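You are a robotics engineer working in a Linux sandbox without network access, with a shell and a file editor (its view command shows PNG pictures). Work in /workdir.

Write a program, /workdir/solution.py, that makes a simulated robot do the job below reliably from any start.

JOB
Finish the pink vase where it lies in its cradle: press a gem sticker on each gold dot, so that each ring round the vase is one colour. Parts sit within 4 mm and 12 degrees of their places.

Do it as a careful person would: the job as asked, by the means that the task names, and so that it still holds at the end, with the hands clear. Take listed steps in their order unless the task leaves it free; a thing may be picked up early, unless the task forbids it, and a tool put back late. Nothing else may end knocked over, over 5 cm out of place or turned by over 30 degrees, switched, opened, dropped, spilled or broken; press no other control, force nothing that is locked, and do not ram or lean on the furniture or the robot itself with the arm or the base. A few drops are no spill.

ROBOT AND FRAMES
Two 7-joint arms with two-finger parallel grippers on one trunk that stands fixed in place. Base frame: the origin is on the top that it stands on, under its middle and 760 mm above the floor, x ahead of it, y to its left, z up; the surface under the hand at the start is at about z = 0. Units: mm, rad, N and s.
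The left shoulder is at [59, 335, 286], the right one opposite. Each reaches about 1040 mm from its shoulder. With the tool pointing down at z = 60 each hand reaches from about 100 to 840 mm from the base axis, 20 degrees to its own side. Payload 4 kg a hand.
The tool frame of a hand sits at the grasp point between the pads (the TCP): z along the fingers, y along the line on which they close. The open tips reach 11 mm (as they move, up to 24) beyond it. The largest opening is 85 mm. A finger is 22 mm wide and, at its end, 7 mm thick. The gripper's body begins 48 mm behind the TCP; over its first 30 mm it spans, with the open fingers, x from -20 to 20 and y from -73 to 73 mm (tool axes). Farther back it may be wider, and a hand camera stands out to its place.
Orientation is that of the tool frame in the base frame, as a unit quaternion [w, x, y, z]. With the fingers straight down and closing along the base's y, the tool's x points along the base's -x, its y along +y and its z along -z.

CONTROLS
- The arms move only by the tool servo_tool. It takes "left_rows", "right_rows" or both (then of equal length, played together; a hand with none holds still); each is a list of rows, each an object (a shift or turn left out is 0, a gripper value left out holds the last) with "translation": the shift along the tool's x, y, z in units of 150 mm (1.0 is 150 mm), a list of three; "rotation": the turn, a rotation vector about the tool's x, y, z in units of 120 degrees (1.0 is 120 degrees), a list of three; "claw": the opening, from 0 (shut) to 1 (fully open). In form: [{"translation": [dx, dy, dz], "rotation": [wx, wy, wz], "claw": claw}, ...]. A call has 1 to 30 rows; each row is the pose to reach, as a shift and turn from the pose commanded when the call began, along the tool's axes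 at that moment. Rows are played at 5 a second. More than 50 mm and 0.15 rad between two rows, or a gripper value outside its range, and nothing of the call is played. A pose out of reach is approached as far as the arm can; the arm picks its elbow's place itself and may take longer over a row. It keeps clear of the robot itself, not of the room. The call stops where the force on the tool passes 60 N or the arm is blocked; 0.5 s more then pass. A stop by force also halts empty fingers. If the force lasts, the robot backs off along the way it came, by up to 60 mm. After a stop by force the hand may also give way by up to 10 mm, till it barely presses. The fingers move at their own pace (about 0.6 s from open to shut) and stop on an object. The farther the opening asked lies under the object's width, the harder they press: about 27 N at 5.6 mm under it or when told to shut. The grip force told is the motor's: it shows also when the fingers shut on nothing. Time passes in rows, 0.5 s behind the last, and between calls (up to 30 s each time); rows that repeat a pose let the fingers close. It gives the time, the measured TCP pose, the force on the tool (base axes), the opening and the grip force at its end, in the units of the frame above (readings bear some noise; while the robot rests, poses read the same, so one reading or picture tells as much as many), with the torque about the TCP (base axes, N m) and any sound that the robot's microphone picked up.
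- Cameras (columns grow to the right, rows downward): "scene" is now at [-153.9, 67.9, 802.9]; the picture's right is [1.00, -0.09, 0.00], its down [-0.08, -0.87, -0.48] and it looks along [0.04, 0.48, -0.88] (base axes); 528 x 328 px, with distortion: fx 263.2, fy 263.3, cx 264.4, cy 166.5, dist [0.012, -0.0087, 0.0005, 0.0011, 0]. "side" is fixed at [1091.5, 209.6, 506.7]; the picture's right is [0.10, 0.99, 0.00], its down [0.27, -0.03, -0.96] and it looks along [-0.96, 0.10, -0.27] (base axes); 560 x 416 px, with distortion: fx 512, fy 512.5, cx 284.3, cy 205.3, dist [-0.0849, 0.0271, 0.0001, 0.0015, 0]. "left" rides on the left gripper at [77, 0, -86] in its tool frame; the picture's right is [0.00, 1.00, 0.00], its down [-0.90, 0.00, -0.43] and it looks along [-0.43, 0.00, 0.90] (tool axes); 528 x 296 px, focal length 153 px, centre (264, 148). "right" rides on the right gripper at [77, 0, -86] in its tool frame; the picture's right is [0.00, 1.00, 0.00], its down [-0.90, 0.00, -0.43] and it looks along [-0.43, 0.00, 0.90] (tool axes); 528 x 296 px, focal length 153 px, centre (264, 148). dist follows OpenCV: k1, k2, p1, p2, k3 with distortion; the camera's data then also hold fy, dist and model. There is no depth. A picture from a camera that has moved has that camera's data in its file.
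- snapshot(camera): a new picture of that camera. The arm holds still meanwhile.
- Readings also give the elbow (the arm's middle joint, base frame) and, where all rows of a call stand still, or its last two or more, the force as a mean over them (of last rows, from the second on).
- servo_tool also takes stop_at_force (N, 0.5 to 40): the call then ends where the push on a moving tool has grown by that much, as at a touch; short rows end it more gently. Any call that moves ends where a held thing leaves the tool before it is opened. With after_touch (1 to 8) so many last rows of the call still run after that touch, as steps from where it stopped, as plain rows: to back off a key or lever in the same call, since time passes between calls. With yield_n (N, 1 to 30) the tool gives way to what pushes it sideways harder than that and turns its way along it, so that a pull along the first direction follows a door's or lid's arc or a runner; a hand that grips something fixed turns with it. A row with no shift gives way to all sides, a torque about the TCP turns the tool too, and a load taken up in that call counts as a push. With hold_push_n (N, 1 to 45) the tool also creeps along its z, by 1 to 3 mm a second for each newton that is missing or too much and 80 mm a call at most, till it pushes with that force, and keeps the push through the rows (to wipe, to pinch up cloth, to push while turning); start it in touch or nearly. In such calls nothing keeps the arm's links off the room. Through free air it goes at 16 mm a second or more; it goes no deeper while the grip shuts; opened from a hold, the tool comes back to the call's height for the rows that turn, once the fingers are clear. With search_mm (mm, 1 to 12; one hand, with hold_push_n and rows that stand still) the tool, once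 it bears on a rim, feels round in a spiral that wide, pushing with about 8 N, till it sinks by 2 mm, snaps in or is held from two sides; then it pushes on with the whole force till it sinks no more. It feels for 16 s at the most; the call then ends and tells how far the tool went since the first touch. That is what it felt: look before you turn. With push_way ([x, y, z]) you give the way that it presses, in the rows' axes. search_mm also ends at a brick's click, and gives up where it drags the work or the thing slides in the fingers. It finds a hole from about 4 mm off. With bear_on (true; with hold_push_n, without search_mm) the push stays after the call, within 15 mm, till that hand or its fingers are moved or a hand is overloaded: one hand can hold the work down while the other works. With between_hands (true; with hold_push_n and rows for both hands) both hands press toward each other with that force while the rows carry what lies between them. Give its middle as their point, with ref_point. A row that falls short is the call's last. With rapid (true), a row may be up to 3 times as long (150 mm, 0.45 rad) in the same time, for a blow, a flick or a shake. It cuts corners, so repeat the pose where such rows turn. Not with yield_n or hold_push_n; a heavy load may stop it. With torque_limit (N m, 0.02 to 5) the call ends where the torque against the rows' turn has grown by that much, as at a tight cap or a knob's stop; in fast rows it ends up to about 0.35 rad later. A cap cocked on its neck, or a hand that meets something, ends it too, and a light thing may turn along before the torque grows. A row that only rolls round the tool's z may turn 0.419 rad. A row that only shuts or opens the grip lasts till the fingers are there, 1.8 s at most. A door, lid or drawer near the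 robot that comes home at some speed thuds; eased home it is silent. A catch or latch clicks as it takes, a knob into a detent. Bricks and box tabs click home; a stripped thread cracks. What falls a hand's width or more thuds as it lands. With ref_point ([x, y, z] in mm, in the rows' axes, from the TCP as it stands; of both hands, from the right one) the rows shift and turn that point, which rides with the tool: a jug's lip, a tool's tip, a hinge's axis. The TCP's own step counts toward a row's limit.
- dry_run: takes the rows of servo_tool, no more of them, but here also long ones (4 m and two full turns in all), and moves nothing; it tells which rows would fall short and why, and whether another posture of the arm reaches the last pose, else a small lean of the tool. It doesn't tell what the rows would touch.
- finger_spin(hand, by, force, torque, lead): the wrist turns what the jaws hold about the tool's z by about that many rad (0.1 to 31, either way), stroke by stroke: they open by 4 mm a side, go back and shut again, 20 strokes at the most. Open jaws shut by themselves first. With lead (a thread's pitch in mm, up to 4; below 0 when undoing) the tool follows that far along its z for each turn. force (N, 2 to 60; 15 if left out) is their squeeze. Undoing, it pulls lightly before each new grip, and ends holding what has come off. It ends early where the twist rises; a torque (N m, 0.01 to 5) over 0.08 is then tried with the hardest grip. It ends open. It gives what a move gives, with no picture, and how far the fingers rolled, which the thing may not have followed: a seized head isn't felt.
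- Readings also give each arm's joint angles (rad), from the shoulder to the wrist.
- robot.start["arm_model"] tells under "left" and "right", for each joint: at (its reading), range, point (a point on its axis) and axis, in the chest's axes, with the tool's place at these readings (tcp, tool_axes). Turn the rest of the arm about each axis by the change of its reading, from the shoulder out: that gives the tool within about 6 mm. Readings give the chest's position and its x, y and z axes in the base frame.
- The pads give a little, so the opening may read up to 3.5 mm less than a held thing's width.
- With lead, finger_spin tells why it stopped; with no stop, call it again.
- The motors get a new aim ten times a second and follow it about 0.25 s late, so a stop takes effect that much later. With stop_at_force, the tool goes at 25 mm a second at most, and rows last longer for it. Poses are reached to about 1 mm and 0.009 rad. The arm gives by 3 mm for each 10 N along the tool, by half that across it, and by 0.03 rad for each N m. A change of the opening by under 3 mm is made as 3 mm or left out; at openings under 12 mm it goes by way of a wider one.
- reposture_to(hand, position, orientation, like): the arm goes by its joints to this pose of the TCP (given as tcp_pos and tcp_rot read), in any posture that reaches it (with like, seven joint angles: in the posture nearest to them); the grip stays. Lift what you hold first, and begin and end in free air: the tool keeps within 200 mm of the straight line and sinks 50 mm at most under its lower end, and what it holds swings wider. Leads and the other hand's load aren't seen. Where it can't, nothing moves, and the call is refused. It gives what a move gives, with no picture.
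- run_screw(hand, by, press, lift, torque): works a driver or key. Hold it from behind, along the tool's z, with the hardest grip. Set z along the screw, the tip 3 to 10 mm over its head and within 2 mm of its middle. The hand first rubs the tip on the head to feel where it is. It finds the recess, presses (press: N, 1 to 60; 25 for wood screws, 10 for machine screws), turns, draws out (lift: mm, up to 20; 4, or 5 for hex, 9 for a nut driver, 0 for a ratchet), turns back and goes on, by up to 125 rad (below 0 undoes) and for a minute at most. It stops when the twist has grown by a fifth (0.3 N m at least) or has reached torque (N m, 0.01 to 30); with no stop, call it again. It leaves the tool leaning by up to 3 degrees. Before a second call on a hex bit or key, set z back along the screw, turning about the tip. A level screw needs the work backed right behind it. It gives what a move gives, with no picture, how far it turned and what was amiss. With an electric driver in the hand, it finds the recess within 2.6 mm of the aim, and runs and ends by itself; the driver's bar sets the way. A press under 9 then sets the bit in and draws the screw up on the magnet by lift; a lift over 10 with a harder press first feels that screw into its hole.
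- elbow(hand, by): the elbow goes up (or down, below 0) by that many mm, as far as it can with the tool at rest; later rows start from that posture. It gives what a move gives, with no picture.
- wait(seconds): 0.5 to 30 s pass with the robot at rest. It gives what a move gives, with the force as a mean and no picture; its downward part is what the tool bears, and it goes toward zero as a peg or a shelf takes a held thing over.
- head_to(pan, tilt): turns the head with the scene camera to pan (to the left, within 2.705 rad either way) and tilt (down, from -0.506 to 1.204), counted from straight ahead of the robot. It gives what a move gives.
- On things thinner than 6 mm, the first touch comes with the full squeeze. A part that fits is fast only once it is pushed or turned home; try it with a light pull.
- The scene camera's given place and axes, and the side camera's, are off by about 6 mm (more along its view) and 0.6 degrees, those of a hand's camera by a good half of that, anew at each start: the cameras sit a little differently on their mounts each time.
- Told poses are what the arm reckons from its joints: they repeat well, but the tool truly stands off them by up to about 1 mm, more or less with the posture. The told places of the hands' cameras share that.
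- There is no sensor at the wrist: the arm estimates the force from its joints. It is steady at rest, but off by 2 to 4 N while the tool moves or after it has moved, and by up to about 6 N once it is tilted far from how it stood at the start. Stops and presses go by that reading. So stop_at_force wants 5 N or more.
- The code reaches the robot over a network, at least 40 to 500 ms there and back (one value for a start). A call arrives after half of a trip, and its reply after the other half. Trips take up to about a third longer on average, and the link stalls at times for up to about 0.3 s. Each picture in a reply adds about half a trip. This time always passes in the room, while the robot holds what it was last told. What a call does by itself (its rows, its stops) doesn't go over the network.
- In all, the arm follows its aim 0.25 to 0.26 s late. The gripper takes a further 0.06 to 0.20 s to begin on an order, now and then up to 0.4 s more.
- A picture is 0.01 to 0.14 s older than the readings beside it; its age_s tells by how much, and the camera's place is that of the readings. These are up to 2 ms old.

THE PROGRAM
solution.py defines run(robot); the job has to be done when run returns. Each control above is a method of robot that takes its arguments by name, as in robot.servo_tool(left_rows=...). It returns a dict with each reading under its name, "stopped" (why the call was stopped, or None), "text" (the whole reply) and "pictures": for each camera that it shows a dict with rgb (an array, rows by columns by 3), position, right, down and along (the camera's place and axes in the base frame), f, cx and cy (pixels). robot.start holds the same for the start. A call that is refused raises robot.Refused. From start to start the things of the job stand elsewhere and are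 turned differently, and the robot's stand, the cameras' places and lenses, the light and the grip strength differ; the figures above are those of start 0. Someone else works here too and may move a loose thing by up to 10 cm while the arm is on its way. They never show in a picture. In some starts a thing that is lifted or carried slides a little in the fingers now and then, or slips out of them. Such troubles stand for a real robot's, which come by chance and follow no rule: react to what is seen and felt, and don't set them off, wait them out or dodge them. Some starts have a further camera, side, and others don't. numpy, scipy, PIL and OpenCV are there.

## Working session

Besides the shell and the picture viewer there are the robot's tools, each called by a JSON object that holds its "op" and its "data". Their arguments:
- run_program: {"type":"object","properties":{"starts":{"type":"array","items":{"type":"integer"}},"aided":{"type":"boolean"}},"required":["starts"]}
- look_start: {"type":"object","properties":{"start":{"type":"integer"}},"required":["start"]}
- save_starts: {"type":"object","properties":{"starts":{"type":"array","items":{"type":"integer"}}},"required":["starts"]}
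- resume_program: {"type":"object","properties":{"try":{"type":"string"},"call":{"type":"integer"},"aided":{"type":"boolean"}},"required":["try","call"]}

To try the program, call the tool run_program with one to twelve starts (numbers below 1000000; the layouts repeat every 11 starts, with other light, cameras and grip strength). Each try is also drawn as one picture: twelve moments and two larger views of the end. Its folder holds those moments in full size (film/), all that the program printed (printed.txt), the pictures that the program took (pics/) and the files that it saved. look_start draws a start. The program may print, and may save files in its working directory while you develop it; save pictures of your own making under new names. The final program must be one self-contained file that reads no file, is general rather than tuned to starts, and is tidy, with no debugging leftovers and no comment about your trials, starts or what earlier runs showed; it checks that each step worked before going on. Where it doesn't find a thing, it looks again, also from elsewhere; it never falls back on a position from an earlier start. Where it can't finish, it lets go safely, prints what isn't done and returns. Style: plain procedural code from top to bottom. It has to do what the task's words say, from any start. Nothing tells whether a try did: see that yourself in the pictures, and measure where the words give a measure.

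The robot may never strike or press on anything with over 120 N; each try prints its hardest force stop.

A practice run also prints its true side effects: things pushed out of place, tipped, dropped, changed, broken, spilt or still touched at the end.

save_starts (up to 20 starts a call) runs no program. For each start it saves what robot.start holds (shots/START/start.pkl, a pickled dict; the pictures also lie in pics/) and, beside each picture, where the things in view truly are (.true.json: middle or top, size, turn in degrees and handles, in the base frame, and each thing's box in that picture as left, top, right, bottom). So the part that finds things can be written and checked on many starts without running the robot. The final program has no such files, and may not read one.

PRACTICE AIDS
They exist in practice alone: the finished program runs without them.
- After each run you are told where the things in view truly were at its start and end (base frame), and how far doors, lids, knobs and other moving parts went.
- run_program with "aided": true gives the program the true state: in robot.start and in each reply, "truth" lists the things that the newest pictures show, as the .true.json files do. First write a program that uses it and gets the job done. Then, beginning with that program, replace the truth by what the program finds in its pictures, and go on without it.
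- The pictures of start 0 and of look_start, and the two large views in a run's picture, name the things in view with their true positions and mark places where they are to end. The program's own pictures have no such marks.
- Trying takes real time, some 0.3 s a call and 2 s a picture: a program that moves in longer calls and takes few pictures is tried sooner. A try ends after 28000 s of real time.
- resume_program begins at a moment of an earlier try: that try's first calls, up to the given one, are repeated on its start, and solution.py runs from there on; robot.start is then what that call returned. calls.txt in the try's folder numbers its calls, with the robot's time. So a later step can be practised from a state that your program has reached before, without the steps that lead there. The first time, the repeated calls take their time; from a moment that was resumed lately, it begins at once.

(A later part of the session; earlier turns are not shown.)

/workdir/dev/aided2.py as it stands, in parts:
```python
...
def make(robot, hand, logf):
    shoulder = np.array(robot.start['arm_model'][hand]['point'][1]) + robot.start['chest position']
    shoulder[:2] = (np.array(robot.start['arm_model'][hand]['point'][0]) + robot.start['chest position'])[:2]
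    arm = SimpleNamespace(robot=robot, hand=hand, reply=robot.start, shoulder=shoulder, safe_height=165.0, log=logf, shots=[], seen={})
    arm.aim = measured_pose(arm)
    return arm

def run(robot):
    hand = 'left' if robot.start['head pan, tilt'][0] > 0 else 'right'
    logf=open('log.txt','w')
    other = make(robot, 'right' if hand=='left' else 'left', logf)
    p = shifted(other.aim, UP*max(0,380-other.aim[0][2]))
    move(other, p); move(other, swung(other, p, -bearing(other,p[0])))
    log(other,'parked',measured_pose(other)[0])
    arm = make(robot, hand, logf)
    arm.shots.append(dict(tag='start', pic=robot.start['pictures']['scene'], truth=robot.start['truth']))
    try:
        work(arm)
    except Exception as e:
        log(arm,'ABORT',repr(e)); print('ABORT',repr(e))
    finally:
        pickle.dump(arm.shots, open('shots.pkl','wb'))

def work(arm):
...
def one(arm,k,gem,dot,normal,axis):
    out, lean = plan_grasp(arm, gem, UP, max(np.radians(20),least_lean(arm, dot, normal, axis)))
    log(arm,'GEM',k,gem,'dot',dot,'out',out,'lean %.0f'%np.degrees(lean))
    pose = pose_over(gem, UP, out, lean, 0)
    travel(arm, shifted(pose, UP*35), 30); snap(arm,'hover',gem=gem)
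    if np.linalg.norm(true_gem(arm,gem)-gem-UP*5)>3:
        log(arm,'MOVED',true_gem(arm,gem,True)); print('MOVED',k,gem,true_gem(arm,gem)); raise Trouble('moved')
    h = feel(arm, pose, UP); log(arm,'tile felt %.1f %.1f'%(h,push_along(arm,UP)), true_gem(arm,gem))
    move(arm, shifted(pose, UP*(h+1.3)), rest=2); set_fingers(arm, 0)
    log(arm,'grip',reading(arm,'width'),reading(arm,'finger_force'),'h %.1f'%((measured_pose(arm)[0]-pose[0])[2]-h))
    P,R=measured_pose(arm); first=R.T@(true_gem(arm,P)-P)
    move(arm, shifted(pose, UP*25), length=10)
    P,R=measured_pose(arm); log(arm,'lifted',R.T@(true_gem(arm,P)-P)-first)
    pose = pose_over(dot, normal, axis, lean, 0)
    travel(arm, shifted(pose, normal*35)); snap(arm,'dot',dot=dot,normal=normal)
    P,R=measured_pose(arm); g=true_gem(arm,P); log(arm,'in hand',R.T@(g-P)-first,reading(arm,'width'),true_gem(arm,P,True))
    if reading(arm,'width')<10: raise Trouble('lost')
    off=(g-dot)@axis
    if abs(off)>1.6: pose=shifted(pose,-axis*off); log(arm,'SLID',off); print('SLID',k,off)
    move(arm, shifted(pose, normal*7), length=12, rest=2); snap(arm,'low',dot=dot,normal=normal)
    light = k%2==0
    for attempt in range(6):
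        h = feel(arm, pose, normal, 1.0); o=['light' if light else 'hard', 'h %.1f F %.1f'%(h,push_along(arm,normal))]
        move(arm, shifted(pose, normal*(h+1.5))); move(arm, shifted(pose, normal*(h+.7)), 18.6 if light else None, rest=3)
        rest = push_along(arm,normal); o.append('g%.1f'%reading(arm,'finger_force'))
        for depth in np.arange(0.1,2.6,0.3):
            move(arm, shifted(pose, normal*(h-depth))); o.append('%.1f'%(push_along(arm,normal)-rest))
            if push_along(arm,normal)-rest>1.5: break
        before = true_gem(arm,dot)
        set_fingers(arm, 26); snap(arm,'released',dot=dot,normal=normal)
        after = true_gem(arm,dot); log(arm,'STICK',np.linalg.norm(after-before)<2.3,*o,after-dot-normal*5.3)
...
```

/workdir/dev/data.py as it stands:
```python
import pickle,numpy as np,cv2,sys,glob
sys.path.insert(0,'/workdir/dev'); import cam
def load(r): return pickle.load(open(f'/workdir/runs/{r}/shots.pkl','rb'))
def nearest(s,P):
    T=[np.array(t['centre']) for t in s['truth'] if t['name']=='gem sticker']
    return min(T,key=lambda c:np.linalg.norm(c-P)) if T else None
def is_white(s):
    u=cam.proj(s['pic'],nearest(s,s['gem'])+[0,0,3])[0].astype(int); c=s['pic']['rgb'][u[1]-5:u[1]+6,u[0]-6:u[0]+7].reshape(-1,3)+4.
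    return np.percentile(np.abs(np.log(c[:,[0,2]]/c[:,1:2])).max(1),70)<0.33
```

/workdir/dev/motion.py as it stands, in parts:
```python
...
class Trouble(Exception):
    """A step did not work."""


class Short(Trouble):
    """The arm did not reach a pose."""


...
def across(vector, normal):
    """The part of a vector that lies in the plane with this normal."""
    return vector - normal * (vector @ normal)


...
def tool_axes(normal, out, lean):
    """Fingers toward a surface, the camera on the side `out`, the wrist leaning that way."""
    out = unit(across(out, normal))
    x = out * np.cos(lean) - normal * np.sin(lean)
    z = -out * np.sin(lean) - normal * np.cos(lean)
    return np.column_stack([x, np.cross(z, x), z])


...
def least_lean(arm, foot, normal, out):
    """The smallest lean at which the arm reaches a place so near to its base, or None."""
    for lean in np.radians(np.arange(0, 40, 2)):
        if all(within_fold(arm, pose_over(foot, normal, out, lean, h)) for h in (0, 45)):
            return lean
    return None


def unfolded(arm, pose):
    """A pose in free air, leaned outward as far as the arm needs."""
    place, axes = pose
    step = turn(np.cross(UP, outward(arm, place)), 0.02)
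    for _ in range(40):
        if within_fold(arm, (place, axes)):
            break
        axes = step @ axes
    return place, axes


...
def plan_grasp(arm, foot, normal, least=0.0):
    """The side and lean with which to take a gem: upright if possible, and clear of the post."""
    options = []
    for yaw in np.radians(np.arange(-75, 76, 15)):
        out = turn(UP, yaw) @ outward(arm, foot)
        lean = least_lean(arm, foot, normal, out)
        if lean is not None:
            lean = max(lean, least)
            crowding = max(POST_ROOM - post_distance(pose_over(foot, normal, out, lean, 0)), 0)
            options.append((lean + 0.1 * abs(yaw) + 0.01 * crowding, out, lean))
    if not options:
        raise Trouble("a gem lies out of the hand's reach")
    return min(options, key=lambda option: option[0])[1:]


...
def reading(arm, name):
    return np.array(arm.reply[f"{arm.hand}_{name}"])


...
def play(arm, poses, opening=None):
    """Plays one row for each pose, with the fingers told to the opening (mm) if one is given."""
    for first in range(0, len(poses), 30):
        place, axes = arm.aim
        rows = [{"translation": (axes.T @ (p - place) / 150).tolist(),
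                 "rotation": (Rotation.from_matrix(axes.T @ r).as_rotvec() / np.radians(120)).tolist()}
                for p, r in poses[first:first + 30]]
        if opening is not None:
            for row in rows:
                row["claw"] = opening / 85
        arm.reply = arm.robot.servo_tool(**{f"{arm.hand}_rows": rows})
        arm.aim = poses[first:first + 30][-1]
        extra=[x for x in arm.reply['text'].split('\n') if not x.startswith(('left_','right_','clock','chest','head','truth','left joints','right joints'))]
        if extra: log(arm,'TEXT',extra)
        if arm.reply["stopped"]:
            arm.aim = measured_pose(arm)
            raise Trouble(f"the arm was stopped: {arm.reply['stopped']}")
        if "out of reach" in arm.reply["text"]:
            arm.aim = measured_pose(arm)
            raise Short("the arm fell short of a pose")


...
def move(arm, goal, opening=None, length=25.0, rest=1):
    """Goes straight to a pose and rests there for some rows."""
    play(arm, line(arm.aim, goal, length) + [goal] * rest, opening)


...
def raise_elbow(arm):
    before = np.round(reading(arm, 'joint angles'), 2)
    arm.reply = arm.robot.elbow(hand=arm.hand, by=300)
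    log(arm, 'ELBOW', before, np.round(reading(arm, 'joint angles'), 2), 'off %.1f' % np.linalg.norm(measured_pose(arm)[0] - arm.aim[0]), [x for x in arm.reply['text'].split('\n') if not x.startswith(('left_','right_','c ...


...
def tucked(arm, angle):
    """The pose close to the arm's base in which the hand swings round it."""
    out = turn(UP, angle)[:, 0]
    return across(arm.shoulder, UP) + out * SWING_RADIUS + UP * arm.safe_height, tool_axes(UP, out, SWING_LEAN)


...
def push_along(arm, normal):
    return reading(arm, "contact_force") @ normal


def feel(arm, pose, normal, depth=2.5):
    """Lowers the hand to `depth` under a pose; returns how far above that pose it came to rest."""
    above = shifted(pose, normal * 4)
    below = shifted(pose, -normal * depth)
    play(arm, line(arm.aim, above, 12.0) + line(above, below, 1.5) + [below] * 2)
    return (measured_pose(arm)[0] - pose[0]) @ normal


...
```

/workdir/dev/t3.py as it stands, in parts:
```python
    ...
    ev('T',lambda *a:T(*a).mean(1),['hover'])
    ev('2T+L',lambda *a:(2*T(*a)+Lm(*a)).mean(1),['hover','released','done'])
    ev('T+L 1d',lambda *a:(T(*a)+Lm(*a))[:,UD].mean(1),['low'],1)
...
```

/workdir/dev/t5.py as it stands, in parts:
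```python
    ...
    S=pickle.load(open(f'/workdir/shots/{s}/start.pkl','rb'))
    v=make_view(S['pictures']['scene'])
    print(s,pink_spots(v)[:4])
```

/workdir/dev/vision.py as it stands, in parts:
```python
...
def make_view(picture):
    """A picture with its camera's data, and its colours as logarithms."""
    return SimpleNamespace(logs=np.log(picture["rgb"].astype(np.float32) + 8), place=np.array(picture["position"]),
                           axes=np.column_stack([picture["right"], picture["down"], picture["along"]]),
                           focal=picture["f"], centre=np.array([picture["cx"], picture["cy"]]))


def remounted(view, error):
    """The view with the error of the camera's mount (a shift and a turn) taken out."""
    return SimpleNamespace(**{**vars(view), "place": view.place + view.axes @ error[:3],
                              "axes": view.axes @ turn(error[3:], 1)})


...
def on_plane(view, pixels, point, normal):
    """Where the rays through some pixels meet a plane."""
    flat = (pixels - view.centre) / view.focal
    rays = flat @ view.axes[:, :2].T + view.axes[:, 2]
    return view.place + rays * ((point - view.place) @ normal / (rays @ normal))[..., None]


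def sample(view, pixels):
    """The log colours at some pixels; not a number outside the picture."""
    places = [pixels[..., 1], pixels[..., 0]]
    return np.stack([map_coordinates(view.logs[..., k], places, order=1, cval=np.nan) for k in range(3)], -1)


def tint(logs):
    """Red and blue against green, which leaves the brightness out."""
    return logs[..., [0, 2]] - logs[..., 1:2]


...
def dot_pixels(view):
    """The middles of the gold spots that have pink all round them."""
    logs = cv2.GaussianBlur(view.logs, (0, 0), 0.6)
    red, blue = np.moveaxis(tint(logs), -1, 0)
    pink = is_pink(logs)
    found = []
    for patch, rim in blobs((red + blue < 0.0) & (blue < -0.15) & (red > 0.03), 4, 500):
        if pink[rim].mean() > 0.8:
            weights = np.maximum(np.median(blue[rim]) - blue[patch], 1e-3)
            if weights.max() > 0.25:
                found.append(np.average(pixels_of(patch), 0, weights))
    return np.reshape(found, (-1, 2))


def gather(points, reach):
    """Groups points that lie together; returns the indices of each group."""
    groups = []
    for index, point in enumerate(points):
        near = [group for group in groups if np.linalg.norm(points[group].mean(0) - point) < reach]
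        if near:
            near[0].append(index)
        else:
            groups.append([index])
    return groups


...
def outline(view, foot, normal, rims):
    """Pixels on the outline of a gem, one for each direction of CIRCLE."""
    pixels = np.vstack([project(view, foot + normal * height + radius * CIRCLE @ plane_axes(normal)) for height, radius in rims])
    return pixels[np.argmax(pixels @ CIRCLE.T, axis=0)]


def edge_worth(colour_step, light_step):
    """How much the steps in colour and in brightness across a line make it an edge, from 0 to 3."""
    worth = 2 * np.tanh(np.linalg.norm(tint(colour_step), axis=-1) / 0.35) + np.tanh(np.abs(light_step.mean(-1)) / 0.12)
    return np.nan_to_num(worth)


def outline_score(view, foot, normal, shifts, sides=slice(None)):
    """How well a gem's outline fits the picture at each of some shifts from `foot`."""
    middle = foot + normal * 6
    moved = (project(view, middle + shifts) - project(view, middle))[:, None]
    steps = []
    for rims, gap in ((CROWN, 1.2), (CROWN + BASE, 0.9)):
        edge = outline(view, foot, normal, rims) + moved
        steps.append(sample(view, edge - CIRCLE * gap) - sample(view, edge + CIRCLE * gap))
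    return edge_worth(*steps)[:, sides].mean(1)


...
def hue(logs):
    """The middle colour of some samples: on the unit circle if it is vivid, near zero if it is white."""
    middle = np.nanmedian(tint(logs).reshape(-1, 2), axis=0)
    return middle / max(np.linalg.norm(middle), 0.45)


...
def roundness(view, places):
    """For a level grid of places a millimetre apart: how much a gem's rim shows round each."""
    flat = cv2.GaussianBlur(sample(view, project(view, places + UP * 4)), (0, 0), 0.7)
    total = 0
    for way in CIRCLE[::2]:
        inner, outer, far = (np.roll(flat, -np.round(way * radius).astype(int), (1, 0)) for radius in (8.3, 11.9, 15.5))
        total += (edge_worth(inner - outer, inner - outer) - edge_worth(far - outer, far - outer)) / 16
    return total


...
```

View /workdir/dev/z.png

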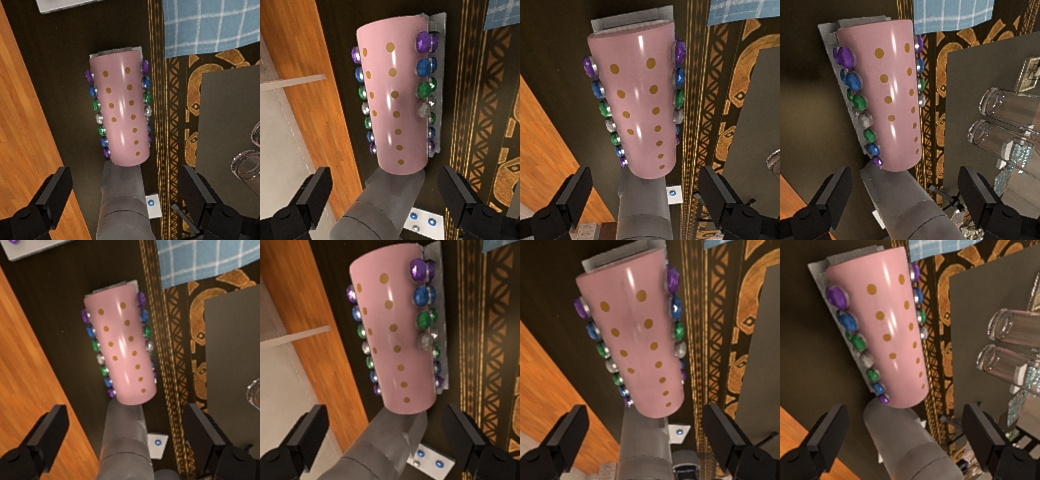

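```bash
cd /workdir/dev; cat > prog.py <<'EOF'
"""Presses a gem sticker on each gold dot of the pink vase, so that each ring is one colour."""
from types import SimpleNamespace
import pickle  # dev

import cv2
import numpy as np
from scipy.ndimage import map_coordinates
from scipy.optimize import least_squares
from scipy.spatial.transform import Rotation

UP = np.array([0.0, 0.0, 1.0])

# The hand and the arm (mm). Places on the hand are in tool axes, with the fingers shut.
FINGER_CORNER = np.array([11.0, 0.0, 24.0])  # the fingers' end on the camera's side
SEEN_TIP = np.array([8.4, 0.0, 23.5])  # where the rounded fingertips end in a picture
CAMERA_PLACE = np.array([77.0, 0.0, -86.0])
WRIST_PLACE = np.array([0.0, 0.0, -310.0])
LEAST_FOLD = 258.0  # the wrist cannot come much nearer to the shoulder than this
POST_ROOM = 150.0  # kept free round the head's post if possible
REACH = 650.0
PARK_HEIGHT = 380.0
SAFE_HEIGHT = 165.0
SWING_RADIUS = 105.0
SWING_LEAN = np.radians(32)
LEAST_LEAN = np.radians(20)
HOVER = 35.0
OPEN = 29.0
LIGHT_GRIP = 18.6

# The work (mm).
VASE_RADIUS = 42.0
VASE_TOP = 106.0
TILE_TOP = 9.0
GEM_WIDTHS = (18.4, 21.0)
CROWN = [(4.8, 9.9), (6.0, 9.9), (10.7, 5.3)]  # heights and radii of a gem's coloured part
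BASE = [(0.0, 9.6)]  # the mirror-like part under it
GRIP_HEIGHT = 1.3  # how far a held gem stands out beyond the fingers
GOOD_ENOUGH = 2.8  # a gem farther than this from its dot is set again

ROUND = np.linspace(0, 2 * np.pi, 32, endpoint=False)
CIRCLE = np.column_stack([np.cos(ROUND), np.sin(ROUND)])


class Trouble(Exception):
    """A step did not work."""


class Short(Trouble):
    """The arm did not reach a pose."""


class Slipped(Trouble):
    """The gem has left the fingers."""


class Missing(Trouble):
    """A thing is not where it was seen."""


# ---------------------------------------------------------------- geometry

def length(vector):
    return np.linalg.norm(vector, axis=-1)


def unit(vector):
    return vector / length(vector)


def across(vector, normal):
    """The part of a vector that lies in the plane with this normal."""
    return vector - normal * (vector @ normal)[..., None]


def turn(axis, angle):
    return Rotation.from_rotvec(np.asarray(axis) * angle).as_matrix()


def plane_axes(normal):
    first = unit(across(np.array([0.0, 1.0, 0.0]), normal))
    return np.array([first, np.cross(normal, first)])


def grid(normal, reach, step):
    ticks = np.arange(-reach, reach + step / 2, step)
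    return np.stack(np.meshgrid(ticks, ticks), -1) @ plane_axes(normal)


def gather(points, reach):
    """Groups points that lie together; returns the indices of each group."""
    groups = []
    for index, point in enumerate(points):
        near = [group for group in groups if length(points[group].mean(0) - point) < reach]
        if near:
            near[0].append(index)
        else:
            groups.append([index])
    return groups


def tool_axes(normal, out, lean):
    """Fingers toward a surface, the camera on the side `out`, the wrist leaning that way."""
    out = unit(across(out, normal))
    x = out * np.cos(lean) - normal * np.sin(lean)
    z = -out * np.sin(lean) - normal * np.cos(lean)
    return np.column_stack([x, np.cross(z, x), z])


def pose_over(foot, normal, out, lean):
    """The pose with the fingers either side of a gem at `foot`, their ends on the surface."""
    axes = tool_axes(normal, out, lean)
    overlap = np.clip(0.9 / np.tan(lean + 1e-6), 1.5, 11.0)
    return foot + unit(across(out, normal)) * overlap - axes @ FINGER_CORNER, axes


def shifted(pose, shift):
    return pose[0] + shift, pose[1]


def outward(arm, point):
    return unit(across(point - arm.shoulder, UP))


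def bearing(arm, point):
    return np.arctan2(*(point - arm.shoulder)[1::-1])


def within_reach(arm, point):
    return 70 < length(across(point - arm.shoulder, UP)) < REACH and abs(bearing(arm, point)) < 2.3


def within_fold(arm, pose):
    return length(pose[0] + pose[1] @ WRIST_PLACE - arm.shoulder) >= LEAST_FOLD


def unfolded(arm, pose):
    """A pose in free air, leaned outward as far as the arm needs."""
    place, axes = pose
    step = turn(np.cross(UP, outward(arm, place)), 0.02)
    for _ in range(40):
        if within_fold(arm, (place, axes)):
            break
        axes = step @ axes
    return place, axes


def least_lean(arm, foot, normal, out):
    """The smallest lean at which the arm reaches a place so near to its base, or None."""
    for lean in np.arange(LEAST_LEAN, 2 * LEAST_LEAN, np.radians(2)):
        pose = pose_over(foot, normal, out, lean)
        if within_fold(arm, pose) and within_fold(arm, shifted(pose, normal * 45)):
            return lean
    return None


def plan_grasp(arm, foot, least):
    """The side and lean with which to take a gem: as upright as may be, and clear of the post."""
    options = []
    for yaw in np.radians(np.arange(-75, 76, 15)):
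        out = turn(UP, yaw) @ outward(arm, foot)
        lean = least_lean(arm, foot, UP, out)
        if lean is not None:
            lean = max(lean, least)
            place, axes = pose_over(foot, UP, out, lean)
            room = min(length((place + axes @ part)[:2]) for part in (CAMERA_PLACE, WRIST_PLACE))
            options.append((lean + 0.1 * abs(yaw) + 0.01 * max(POST_ROOM - room, 0), out, lean))
    if not options:
        raise Trouble("a gem lies out of the hand's reach")
    return min(options, key=lambda option: option[0])[1:]


# ---------------------------------------------------------------- moving

def make_arm(robot, hand):
    joints = np.array(robot.start["arm_model"][hand]["point"]) + robot.start["chest position"]
    arm = SimpleNamespace(robot=robot, hand=hand, reply=robot.start, mount=np.zeros(6),
                          shoulder=np.append(joints[0, :2], joints[1, 2]))
    arm.aim = measured_pose(arm)
    return arm


def reading(arm, name):
    return np.array(arm.reply[f"{arm.hand}_{name}"])


def measured_pose(arm):
    return reading(arm, "tcp_pos"), Rotation.from_quat(np.roll(reading(arm, "tcp_rot"), -1)).as_matrix()


def play(arm, poses, opening=None):
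    """Plays one row for each pose, with the fingers told to the opening (mm) if one is given."""
    for first in range(0, len(poses), 30):
        place, axes = arm.aim
        part = poses[first:first + 30]
        claw = {} if opening is None else {"claw": opening / 85}
        rows = [{"translation": (axes.T @ (p - place) / 150).tolist(),
                 "rotation": (Rotation.from_matrix(axes.T @ r).as_rotvec() / np.radians(120)).tolist(), **claw}
                for p, r in part]
        arm.reply = arm.robot.servo_tool(**{f"{arm.hand}_rows": rows})
        arm.aim = part[-1]
        extra = [x for x in arm.reply['text'].split('\n') if not x.startswith(('left_', 'right_', 'clock', 'chest', 'head', 'truth', 'left joints', 'right joints'))]  # dev
        if extra: log(arm, 'TEXT', extra)  # dev
        if arm.reply["stopped"]:
            arm.aim = measured_pose(arm)
            kind = Slipped if "left the tool" in arm.reply["stopped"] else Trouble
            raise kind(f"the arm was stopped: {arm.reply['stopped']}")
        if "out of reach" in arm.reply["text"]:
            arm.aim = measured_pose(arm)
            raise Short("the arm fell short of a pose")


def line(start, goal, step=25.0, sweep=0.135):
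    """Poses on the straight way to a goal, at most `step` mm and `sweep` rad apart."""
    twist = Rotation.from_matrix(start[1].T @ goal[1]).as_rotvec()
    count = int(np.ceil(max(length(goal[0] - start[0]) / step, length(twist) / sweep, 1)))
    return [(start[0] + (goal[0] - start[0]) * share, start[1] @ turn(twist, share))
            for share in np.arange(1, count + 1) / count]


def move(arm, goal, opening=None, step=25.0, rest=1):
    """Goes straight to a pose and rests there for some rows."""
    play(arm, line(arm.aim, goal, step) + [goal] * rest, opening)


def set_fingers(arm, opening):
    play(arm, [arm.aim] * 4, opening)


def raised(pose, height):
    return shifted(pose, UP * max(height - pose[0][2], 0))


def tucked(arm, angle):
    """The pose close to the arm's base in which the hand swings round it."""
    out = turn(UP, angle)[:, 0]
    return across(arm.shoulder, UP) + out * SWING_RADIUS + UP * SAFE_HEIGHT, tool_axes(UP, out, SWING_LEAN)


def way_to(arm, goal):
    """Poses that lead to a goal above the vase, and tightly round the front of the arm's base."""
    stops = [raised(arm.aim, SAFE_HEIGHT), raised(goal, SAFE_HEIGHT)]
    start, end = bearing(arm, arm.aim[0]), bearing(arm, goal[0])
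    if abs(end - start) > 1.0:
        stops[1:1] = [tucked(arm, angle) for angle in np.linspace(start, end, int(abs(end - start) / 0.13) + 2)]
    poses = [arm.aim]
    for stop in stops + [goal]:
        for pose in line(poses[-1], unfolded(arm, stop)):
            poses += line(poses[-1], unfolded(arm, pose), 45.0, 0.145)
    return poses[1:] + [goal] * 2


def raise_elbow(arm):
    arm.reply = arm.robot.elbow(hand=arm.hand, by=300)
    log(arm, 'ELBOW', reading(arm, 'joint angles'))  # dev


def travel(arm, goal, opening=None):
    """Goes to a pose in free air, with the elbow kept up."""
    try:
        play(arm, way_to(arm, goal), opening)
    except Short:
        raise_elbow(arm)
        play(arm, way_to(arm, goal), opening)
    if abs(reading(arm, "joint angles")[2]) > 0.9:
        raise_elbow(arm)
    log(arm, 'travel miss %.1f' % length(measured_pose(arm)[0] - goal[0]), goal[0])  # dev


def park(arm):
    """Puts a hand high and straight ahead of its shoulder, out of the other's way."""
    place, axes = raised(arm.aim, PARK_HEIGHT)
    move(arm, (place, axes))
    swing = turn(UP, -bearing(arm, place))
    move(arm, (arm.shoulder + swing @ (place - arm.shoulder), swing @ axes))


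def take_posture(arm, spot):
    """Brings the hand high over the way to a spot, with the elbow up and the camera facing outward."""
    move(arm, raised(arm.aim, PARK_HEIGHT))
    angle = np.clip(bearing(arm, spot), -1.1, 1.1)
    out = turn(UP, angle)[:, 0]
    place, axes = across(arm.shoulder, UP) + out * 320 + UP * 330, tool_axes(UP, out, 0)
    arm.reply = arm.robot.reposture_to(hand=arm.hand, position=place.tolist(),
                                       orientation=np.roll(Rotation.from_matrix(axes).as_quat(), 1).tolist(),
                                       like=[-np.sign(arm.shoulder[1]) * angle, 0.1, 0, 1.7, 0, 1.35, 0])
    arm.aim = place, axes
    if arm.reply["stopped"] or length(measured_pose(arm)[0] - place) > 10:
        arm.aim = measured_pose(arm)
        raise Trouble("the arm did not reach its working posture")


def feel(arm, pose, normal, depth):
    """Lowers the hand to `depth` under a pose; returns how far above that pose it came to rest."""
    above, below = shifted(pose, normal * 4), shifted(pose, -normal * depth)
    play(arm, line(arm.aim, above, 12.0) + line(above, below, 1.5) + [below] * 2)
    return (measured_pose(arm)[0] - pose[0]) @ normal


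def push(arm, normal):
    return reading(arm, "contact_force") @ normal


def holds_gem(arm):
    return GEM_WIDTHS[0] < reading(arm, "width") < GEM_WIDTHS[1]


# ---------------------------------------------------------------- pictures

def make_view(picture):
    """A picture with its camera's data, and its colours as logarithms."""
    return SimpleNamespace(logs=np.log(picture["rgb"].astype(np.float32) + 8), place=np.array(picture["position"]),
                           axes=np.column_stack([picture["right"], picture["down"], picture["along"]]),
                           focal=picture["f"], centre=np.array([picture["cx"], picture["cy"]]))


def remounted(view, error):
    """The view with the error of the camera's mount (a shift and a turn) taken out."""
    return SimpleNamespace(**{**vars(view), "place": view.place + view.axes @ error[:3],
                              "axes": view.axes @ turn(error[3:], 1)})


def look(arm):
    reply = arm.robot.snapshot(camera=arm.hand)  # dev
    SHOTS.append(dict(pic=reply['pictures'][arm.hand], truth=reply.get('truth'), pose=measured_pose(arm), mount=arm.mount.copy(), tag=__import__('sys')._getframe(1).f_code.co_name, clock=arm.reply['clock']))  # dev
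    return remounted(make_view(reply["pictures"][arm.hand]), arm.mount)  # dev
    return remounted(make_view(arm.robot.snapshot(camera=arm.hand)["pictures"][arm.hand]), arm.mount)


def look_at(arm, point, out, distance, yaw=0, roll=0, lean=0, back=0):
    """A view from above a point (angles in degrees), or from as near to there as the arm gets."""
    normal = turn(out, np.radians(roll)) @ UP
    axes = tool_axes(normal, turn(UP, np.radians(yaw)) @ out, np.radians(lean))
    try:
        travel(arm, unfolded(arm, (point + normal * distance - out * back, axes)))
    except Short:
        set_fingers(arm, None)
    return look(arm)


def head_views(robot):
    """Views from the head: as it stands, and then turned to either side."""
    yield make_view(robot.snapshot(camera="scene")["pictures"]["scene"])
    pan = robot.start["head pan, tilt"][0]
    for other in (pan + 0.3, pan - 0.4, 0.0, -pan, pan):
        robot.head_to(pan=other, tilt=1.05)
        yield make_view(robot.snapshot(camera="scene")["pictures"]["scene"])


def project(view, points):
    local = (points - view.place) @ view.axes
    return view.centre + view.focal * local[..., :2] / np.maximum(local[..., 2:], 1e-3)


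def on_plane(view, pixels, point, normal):
    """Where the rays through some pixels meet a plane."""
    rays = (pixels - view.centre) / view.focal @ view.axes[:, :2].T + view.axes[:, 2]
    return view.place + rays * ((point - view.place) @ normal / (rays @ normal))[..., None]


def sample(view, pixels):
    """The log colours at some pixels; not a number outside the picture."""
    places = [pixels[..., 1], pixels[..., 0]]
    return np.stack([map_coordinates(view.logs[..., k], places, order=1, cval=np.nan) for k in range(3)], -1)


def tint(logs):
    """Red and blue against green, which leaves the brightness out."""
    return logs[..., [0, 2]] - logs[..., 1:2]


def red_and_blue(logs):
    return np.moveaxis(tint(logs), -1, 0)


def is_pink(logs):
    red, blue = red_and_blue(logs)
    return ((red + blue > 0.08) & (red > 0.06) & (red < 0.65) & (blue > -0.25) & (blue < 0.6 * red + 0.03)
            & (logs[..., 0] > 3.7))


def is_gold(logs):
    red, blue = red_and_blue(logs)
    return (red + blue < 0.0) & (blue < -0.15) & (red > 0.03)


def is_vivid(logs):
    """Green, blue or purple, as the coloured gems are."""
    red, blue = red_and_blue(logs)
    return ((red < -0.3) | (blue > 0.35)) & (logs.max(-1) > 3.9)


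def hue(logs):
    """The middle colour of some samples: on the unit circle if it is vivid, near zero if it is white."""
    tints = tint(logs).reshape(-1, 2)
    tints = tints[np.isfinite(tints).all(1)]
    middle = np.median(tints, axis=0) if len(tints) else np.zeros(2)
    return middle / max(length(middle), 0.45)


def same_colour(one, other):
    return length(one - other) < 0.6


def smooth(view):
    return cv2.GaussianBlur(view.logs, (0, 0), 0.6)


def grown(mask, pixels):
    return cv2.dilate(mask.astype(np.uint8), np.ones((2 * pixels + 1,) * 2, np.uint8)) > 0


def patches(mask, least):
    """Each connected patch of a mask that has at least so many pixels."""
    count, labels, stats, _ = cv2.connectedComponentsWithStats(mask.astype(np.uint8))
    return [labels == label for label in range(1, count) if stats[label, cv2.CC_STAT_AREA] >= least]


def pixels_of(mask):
    return np.argwhere(mask)[:, ::-1].astype(float)


def patch_on_level(view, patch, height):
    """The middle of a patch that lies at some height, and about how many mm2 it covers."""
    middle = on_plane(view, pixels_of(patch).mean(0), UP * height, UP)
    depth = max((middle - view.place) @ view.axes[:, 2], 0)
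    return middle, patch.sum() * (depth / view.focal) ** 2


# ---------------------------------------------------------------- finding the vase and its dots

def vases_in(view):
    """Pink patches that may be the vase, with their middles; those that have gems beside them first."""
    pink = cv2.morphologyEx(is_pink(smooth(view)).astype(np.uint8), cv2.MORPH_OPEN, np.ones((3, 3)))
    vivid = is_vivid(view.logs)
    found = []
    for patch in patches(pink, 20):
        middle, area = patch_on_level(view, patch, VASE_TOP - 15)
        if 1500 < area < 30000:
            found.append((vivid[grown(patch, 4)].mean(), area, across(middle, UP) + UP * VASE_TOP, patch))
    return [entry[2:] for entry in sorted(found, key=lambda entry: entry[:2], reverse=True)]


def centre_on_vase(arm, spot):
    """Looks down near a spot until the vase is under the hand; returns its top and the way it lies."""
    for distance in (190, 150, 150):
        view = look_at(arm, spot, outward(arm, spot), distance)
        near = [(top, patch) for top, patch in vases_in(view) if length(top - spot) < 200 and within_reach(arm, top)]
        if not near:
            break
        top, patch = near[0]
        if distance == 150 and length(top - spot) < 40:
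            places = on_plane(view, pixels_of(patch), UP * (VASE_TOP - 15), UP)
            outline = cv2.minAreaRect(places[:, :2].astype(np.float32))
            (x, y), (width, height), angle = outline
            axis = turn(UP, np.radians(angle + 90 * (height > width)))[:, 0]
            return np.array([x, y, VASE_TOP]), axis * np.sign(axis @ outward(arm, top))
        spot = top
    raise Missing("the vase does not show under the hand")


def dot_pixels(view):
    """The middles of the gold spots that have pink all round them."""
    logs = smooth(view)
    pink, blue = is_pink(logs), red_and_blue(logs)[1]
    found = []
    for patch in patches(is_gold(logs) & grown(pink, 12), 4):
        rim = grown(patch, 2) & ~grown(patch, 1)
        if patch.sum() < 500 and pink[rim].mean() > 0.8:
            weights = np.maximum(np.median(blue[rim]) - blue[patch], 1e-3)
            if weights.max() > 0.25:
                found.append(np.average(pixels_of(patch), 0, weights))
    return np.reshape(found, (-1, 2))


def fingertip_pixel(views, guess):
    """Where the shut fingers end in the picture: they alone are dark in all views."""
    light = np.exp(np.max([view.logs.mean(-1) for view in views], axis=0))
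    column, row = np.round(guess).astype(int)
    top = row - 16 + steepest(-light[row - 16:row + 17, column - 3:column + 4].mean(1))
    band = light[int(top) + 3:int(top) + 8].mean(0)
    left = column - 22 + steepest(-band[column - 22:column + 4])
    right = column - 3 + steepest(band[column - 3:column + 23])
    return np.array([(left + right) / 2, top])


def steepest(values):
    """Where a row of values rises most steeply, to a fraction of a step."""
    rises = np.maximum(np.diff(values), 1e-6)
    near = np.abs(np.arange(len(rises)) - rises.argmax()) <= 1
    return np.average(np.flatnonzero(near), weights=rises[near]) + 0.5


def measure_dots(views, tip):
    """Fits the dots' places and the error of the camera's mount to all views at once.

    `tip` is where the fingers ended in the last view, or None if the mount is known already.
    """
    sights = [(number, pixel) for number, view in enumerate(views) for pixel in dot_pixels(view)]
    rough = np.array([on_plane(views[number], pixel, UP * (VASE_TOP - 3), UP) for number, pixel in sights])
    groups = [group for group in gather(rough, 11.0) if len({sights[k][0] for k in group}) >= 3]
    if not groups:
        raise Missing("no gold dot shows on the vase")
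    doubt = np.repeat([12, 0.025], 3) * (1e-3 if tip is None else 1)
    tip_pixel = None if tip is None else fingertip_pixel(views, project(views[-1], tip))

    def misfit(unknown):
        true_views = [remounted(view, unknown[:6]) for view in views]
        errors = [project(true_views[sights[k][0]], dot) - sights[k][1]
                  for dot, group in zip(unknown[6:].reshape(-1, 3), groups) for k in group]
        if tip is not None:
            errors += [project(true_views[-1], tip) - tip_pixel] * 4
        return np.concatenate(errors + [unknown[:6] / doubt])

    start = np.concatenate([np.zeros(6)] + [rough[group].mean(0) for group in groups])
    fit = least_squares(misfit, start, loss="soft_l1", f_scale=0.7, x_scale="jac")
    LOG.append(('BA', len(groups), [len(g) for g in groups], 'rms %.2f' % np.sqrt(np.mean(fit.fun[:-6] ** 2)), fit.fun[-8:-6], fit.x[:3], fit.x[3:6] * 57.3, tip_pixel))  # dev
    return fit.x[6:].reshape(-1, 3), fit.x[:6]


def fit_axis(dots, top, axis):
    """The vase's axis, as a point and a direction, from the dots on it and its rough place."""
    side = np.cross(UP, axis)

    def axis_for(unknown):
        return top + side * unknown[0] + UP * (unknown[1] - VASE_RADIUS), turn(UP, unknown[2]) @ axis

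    def misfit(unknown):
        centre, way = axis_for(unknown)
        return np.append((length(across(dots - centre, way)) - VASE_RADIUS) / 0.3, unknown / [5, 3, 0.08])

    return axis_for(least_squares(misfit, np.zeros(3), loss="soft_l1", x_scale="jac").x)


def ring_colour(views, centre, axis):
    """The colour of the gems that already sit round a point on the vase's axis."""
    normals = np.array([turn(axis, angle) @ UP for angle in np.radians(np.arange(-90, 91, 2))])
    places = centre + normals * (VASE_RADIUS + 7)
    samples = []
    for view in views:
        sight = across(view.place - places, axis)
        facing = (sight * normals).sum(1) > 0.5 * length(sight)
        samples += [sample(view, project(view, places[facing] + axis * shift)) for shift in (-3, 0, 3)]
    samples = np.vstack(samples)
    return hue(samples[~is_pink(samples) & ~is_gold(samples) & (samples.max(1) > 3.9)])


def survey_vase(arm, spot):
    """The bare dots on the vase near a spot, from the arm's base outward, each with its ring's colour."""
    top, axis = centre_on_vase(arm, spot)
    views = [look_at(arm, top, axis, 150),
             look_at(arm, top, axis, 110, yaw=55),
             look_at(arm, top, axis, 100, roll=35, lean=5, back=15),
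             look_at(arm, top, axis, 75, lean=15, back=-10),
             look_at(arm, top, axis, 100, roll=-35, lean=5, back=15),
             look_at(arm, top, axis, 110, yaw=-55)]
    place, axes = measured_pose(arm)
    dots, error = measure_dots(views, None if arm.mount.any() else place + axes @ SEEN_TIP)
    arm.mount = arm.mount + error
    views = [remounted(view, error) for view in views]
    log(arm, 'rough', top, axis)  # dev
    centre, axis = fit_axis(dots, top, axis)
    log(arm, 'fine', centre, axis, *LOG.pop())  # dev
    sites = []
    for dot in sorted(dots, key=lambda dot: dot @ axis):
        radial = across(dot - centre, axis)
        if abs(length(radial) - VASE_RADIUS) < 3:
            sites.append(SimpleNamespace(dot=dot, normal=unit(radial), axis=axis,
                                         colour=ring_colour(views, dot - radial, axis)))
            log(arm, 'site', dot, unit(radial), '%.1f' % length(radial), sites[-1].colour)  # dev
    if not sites:
        raise Missing("the gold dots do not lie on a vase")
    return top, sites


def find_vase(robot, arms):
    """Finds the vase and brings the nearer hand to it; returns that arm, the vase's top and its dots."""
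    for view in head_views(robot):
        for spot, _ in vases_in(view)[:3]:
            arm, other = sorted(arms, key=lambda arm: length(arm.shoulder - spot))
            if within_reach(arm, spot):
                park(other)
                take_posture(arm, spot)
                set_fingers(arm, 0)
                try:
                    return (arm, *survey_vase(arm, spot))
                except Missing:
                    take_posture(arm, spot)
    raise Trouble("no pink vase with gold dots was found")


# ---------------------------------------------------------------- finding gems

def outline(view, foot, normal, rims):
    """Pixels on the outline of a gem, one for each direction of CIRCLE."""
    pixels = np.vstack([project(view, foot + normal * height + radius * CIRCLE @ plane_axes(normal))
                        for height, radius in rims])
    return pixels[np.argmax(pixels @ CIRCLE.T, axis=0)]


def edge_worth(colour_step, light_step):
    """How much the steps in colour and in brightness across a line make it an edge, from 0 to 3."""
    return np.nan_to_num(2 * np.tanh(length(tint(colour_step)) / 0.35) + np.tanh(np.abs(light_step.mean(-1)) / 0.12))


def outline_score(view, foot, normal, shifts, sides=slice(None)):
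    """How well a gem's outline fits the picture at each of some shifts from `foot`."""
    middle = foot + normal * 6
    moved = (project(view, middle + shifts) - project(view, middle))[:, None]
    steps = []
    for rims, gap in ((CROWN, 1.2), (CROWN + BASE, 0.9)):
        edge = outline(view, foot, normal, rims) + moved
        steps.append(sample(view, edge - CIRCLE * gap) - sample(view, edge + CIRCLE * gap))
    return edge_worth(*steps)[:, sides].mean(1)


def fit_gem(views, foot, normal, reach):
    """The gem whose outline best fits the views near `foot`: its place, colour and the score of the fit."""
    shifts = grid(normal, reach, 0.5).reshape(-1, 3)
    scores = np.mean([outline_score(view, foot, normal, shifts) for view in views], axis=0)
    foot = foot + shifts[scores.argmax()]
    crown = foot + normal * 8.5 + grid(normal, 4.5, 1.5)
    colour = hue(np.array([sample(view, project(view, crown)) for view in views]))
    return SimpleNamespace(foot=foot, colour=colour, score=scores.max())


def is_gem(gem):
    """A vivid gem shows a far clearer outline than a white one."""
    return gem.score > (1.6 if length(gem.colour) > 0.5 else 0.55)


def lies_free(views, gem):
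    """Whether the surface round a gem is plain, as it is not round the corner or the pattern of something."""
    rings = [sample(view, project(view, gem.foot + 17 * CIRCLE @ plane_axes(UP))) for view in views]
    steps = rings - np.roll(rings, 1, axis=1)
    gem.calm = edge_worth(steps, steps).mean()  # dev
    return edge_worth(steps, steps).mean() < (1.0 if length(gem.colour) > 0.5 else 0.36)


def roundness(view, places):
    """For a level grid of places a millimetre apart: how much a gem's rim shows round each."""
    flat = cv2.GaussianBlur(sample(view, project(view, places + UP * 4)), (0, 0), 0.7)
    total = 0
    for way in CIRCLE[::2]:
        inner, outer, far = (np.roll(flat, -np.round(way * radius).astype(int), (1, 0)) for radius in (8.3, 11.9, 15.5))
        total += (edge_worth(inner - outer, inner - outer) - edge_worth(far - outer, far - outer)) / 16
    return total


def gems_in(views, spot):
    """The gems that lie round a spot, at its height."""
    places = spot + grid(UP, 130, 1)
    score = np.mean([roundness(view, places) for view in views], axis=0)
    peaks = (score == cv2.dilate(score, np.ones((17, 17)))) & (score > 0.15)
    gems = [fit_gem(views, place, UP, 3.5) for place in places[peaks]]
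    return [gem for gem in gems if is_gem(gem) and lies_free(views, gem)]


def tiles_in(view):
    """The middles of groups of small vivid spots on a pale ground, the largest groups first."""
    ground = np.log(cv2.medianBlur(np.exp(view.logs).clip(1, 255).astype(np.uint8), 15).astype(np.float32))
    red, blue = red_and_blue(view.logs - ground)
    vivid = (np.hypot(red, blue) > 0.3) & ((red < -0.15) | (blue > 0.3))
    pale = (length(tint(ground)) < 0.3) & (ground.mean(-1) > 4.4)
    spots = [patch_on_level(view, patch, TILE_TOP + 7) for patch in patches(vivid & pale & ~grown(is_pink(smooth(view)), 0), 3)]
    spots = np.array([middle for middle, area in spots if 80 < area < 600]).reshape(-1, 3)
    return [spots[group] for group in sorted(gather(spots, 110), key=len, reverse=True)]


def survey_spot(arm, spot, top):
    """The loose gems round a spot, on a tile or on the table."""
    out = outward(arm, spot)
    spot = across(spot, UP)
    views = [look_at(arm, spot, out, 150, yaw=50, back=20),
             look_at(arm, spot, out, 165, back=45),
             look_at(arm, spot, out, 150, yaw=-50, back=20)]
    found = gems_in(views, spot + UP * TILE_TOP) + gems_in(views, spot)
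    gems = []
    for gem in sorted(found, key=lambda gem: -gem.score):
        if within_reach(arm, gem.foot) and all(length(gem.foot - other.foot) > 18 for other in gems):
            gems.append(gem)
            log(arm, 'gem', gem.foot, gem.colour, '%.2f %.2f' % (gem.score, gem.calm))  # dev
    return gems


def enough_gems(gems, sites):
    return all(sum(same_colour(gem.colour, site.colour) for gem in gems)
               >= sum(same_colour(other.colour, site.colour) for other in sites) for site in sites)


def likely_spots(arm, top, first):
    """Where to look for gems: at some spots first, then where the head sees any, then all round the arm."""
    yield from first
    for view in head_views(arm.robot):
        for spots in tiles_in(view):
            spots = spots[length(spots - top) > 170]
            if len(spots):
                yield (spots.min(0) + spots.max(0)) / 2


def find_gems(arm, top, sites, first):
    """Looks for loose gems until there is one for each site, or no place is left to look."""
    gems, seen = [], []
    for spot in likely_spots(arm, top, first):
        if within_reach(arm, spot) and all(length((spot - other)[:2]) > 60 for other in seen):
            seen.append(spot)
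            log(arm, 'spot', spot)  # dev
            gems += [gem for gem in survey_spot(arm, spot, top)
                     if all(length(gem.foot - other.foot) > 18 for other in gems)]
            if enough_gems(gems, sites):
                break
    return gems


# ---------------------------------------------------------------- handling a gem

def hover_over_gem(arm, gem, least):
    """Brings the open fingers over a gem and measures it from there; returns the pose and lean to take it."""
    for _ in range(3):
        out, lean = plan_grasp(arm, gem.foot, least)
        travel(arm, shifted(pose_over(gem.foot, UP, out, lean), UP * HOVER), OPEN)
        seen = fit_gem([look(arm)], gem.foot, UP, 7)
        log(arm, 'hover', seen.foot - gem.foot, seen.colour, '%.2f' % seen.score, 'lean %.0f' % np.degrees(lean), 'err', off(seen.foot, UP))  # dev
        if not (is_gem(seen) and same_colour(seen.colour, gem.colour)):
            break
        shift, gem.foot = length(seen.foot - gem.foot), seen.foot
        if shift < 5:
            return pose_over(gem.foot, UP, out, lean), lean
    raise Missing("a gem is not where it was seen")


def pick(arm, gem, site):
    """Takes a gem by its rim; returns the lean of the hand."""
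    least = least_lean(arm, site.dot, site.normal, site.axis)
    if least is None:
        raise Trouble("a dot lies out of the hand's reach")
    for _ in range(4):
        pose, lean = hover_over_gem(arm, gem, least)
        height = feel(arm, pose, UP, 2.5)
        log(arm, 'tile felt %.1f %.1f' % (height, push(arm, UP)))  # dev
        if height < 3:
            move(arm, shifted(pose, UP * (height + GRIP_HEIGHT)), rest=2)
            set_fingers(arm, 0)
            log(arm, 'grip', reading(arm, 'width'))  # dev
            if holds_gem(arm):
                move(arm, shifted(pose, UP * 25), step=10)
                if holds_gem(arm):
                    return lean
            set_fingers(arm, OPEN)
        move(arm, shifted(pose, UP * HOVER), step=10)
    raise Missing("a gem could not be taken")


def hover_over_dot(arm, site, lean):
    """Carries the gem over its dot, and measures the dot from there."""
    travel(arm, shifted(pose_over(site.dot, site.normal, site.axis, lean), site.normal * HOVER))
    if not holds_gem(arm):
        raise Slipped("the gem is no longer in the fingers")
    view = look(arm)
    dots = on_plane(view, dot_pixels(view), site.dot, site.normal)
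    log(arm, 'dot', [d - site.dot for d in dots if length(d - site.dot) < 8])  # dev
    if not len(dots) or length(dots - site.dot).min() > 4:
        raise Missing("a dot is not where it was seen")
    return dots[length(dots - site.dot).argmin()]


def line_up(arm, pose, dot, site):
    """Holds the gem just over its dot; returns the pose corrected by how the gem sits in the fingers."""
    move(arm, shifted(pose, site.normal * 7), step=12, rest=2)
    foot = dot + site.normal * (7 - GRIP_HEIGHT)
    shifts = np.arange(-8, 8.1, 0.25)[:, None] * site.axis
    scores = outline_score(look(arm), foot, site.normal, shifts, np.abs(CIRCLE[:, 1]) > 0.45)
    log(arm, 'low', shifts[scores.argmax()] @ site.axis, '%.2f' % scores.max(), 'true', off(foot, site.normal, site.axis))  # dev
    return shifted(pose, -shifts[scores.argmax()])


def press_on(arm, pose, normal):
    """Presses the held gem on the vase, then again in a light grip that lets it lie flat, and lets go."""
    height = feel(arm, pose, normal, 1.0)
    o = ['h %.1f F %.1f' % (height, push(arm, normal))]  # dev
    try:
        move(arm, shifted(pose, normal * (height + 1.5)))
        move(arm, shifted(pose, normal * (height + 0.7)), LIGHT_GRIP, rest=3)
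        rest = push(arm, normal)
        for depth in np.arange(0.1, 3.0, 0.3):
            move(arm, shifted(pose, normal * (height - depth)))
            o.append('%.1f' % (push(arm, normal) - rest))  # dev
            if push(arm, normal) - rest > 2.2:
                break
    except Slipped:
        pass
    log(arm, 'press', *o)  # dev
    set_fingers(arm, OPEN)
    return height


def stick(arm, site, dot, lean):
    """Sticks the held gem on its dot. One that has not stuck slides against the lower finger, and is set again."""
    normal, side = site.normal, np.cross(site.normal, site.axis)
    home = pose = pose_over(dot, normal, site.axis, lean)
    for _ in range(15):
        pose = line_up(arm, pose, dot, site)
        height = press_on(arm, pose, normal)
        gem = fit_gem([look(arm)], dot, normal, 7)
        slid = (gem.foot - measured_pose(arm)[0]) @ side - (dot - pose[0]) @ side + (measured_pose(arm)[0] - pose[0]) @ side  # dev
        log(arm, 'released', (gem.foot - dot) @ side, (gem.foot - dot) @ site.axis, '%.2f' % gem.score, 'hand', (measured_pose(arm)[0] - pose[0]) @ side, 'true', off(dot, normal, site.axis))  # dev
        if abs((gem.foot - dot) @ side) < 2.0:
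            move(arm, shifted(pose, normal * 16), step=6)
            move(arm, shifted(home, normal * HOVER), rest=2)
            gem = fit_gem([look(arm)], dot, normal, 7)
            log(arm, 'done', (gem.foot - dot) @ side, (gem.foot - dot) @ site.axis, '%.2f' % gem.score, 'true', off(dot, normal, site.axis))  # dev
            if not is_gem(gem):
                raise Slipped("the gem did not stay on the vase")
            if length(gem.foot - dot) < GOOD_ENOUGH:
                return
            pose = pose_over(gem.foot, normal, site.axis, lean)
        move(arm, shifted(pose, normal * (height + 0.7)), step=8, rest=2)
        set_fingers(arm, 0)
        if not holds_gem(arm):
            raise Slipped("the gem could not be taken again")
        move(arm, shifted(pose, normal * 4), step=2)
        pose = shifted(pose, side * ((home[0] - pose[0]) @ side))
    raise Trouble("a gem would not stick")


# ---------------------------------------------------------------- the job

def finish_vase(arm, top, sites):
    """Sets a gem on each site, and takes the site off the list."""
    gems = find_gems(arm, top, sites, [])
    while sites:
        site = sites[0]
        fitting = [gem for gem in gems if same_colour(gem.colour, site.colour)]
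        if not fitting:
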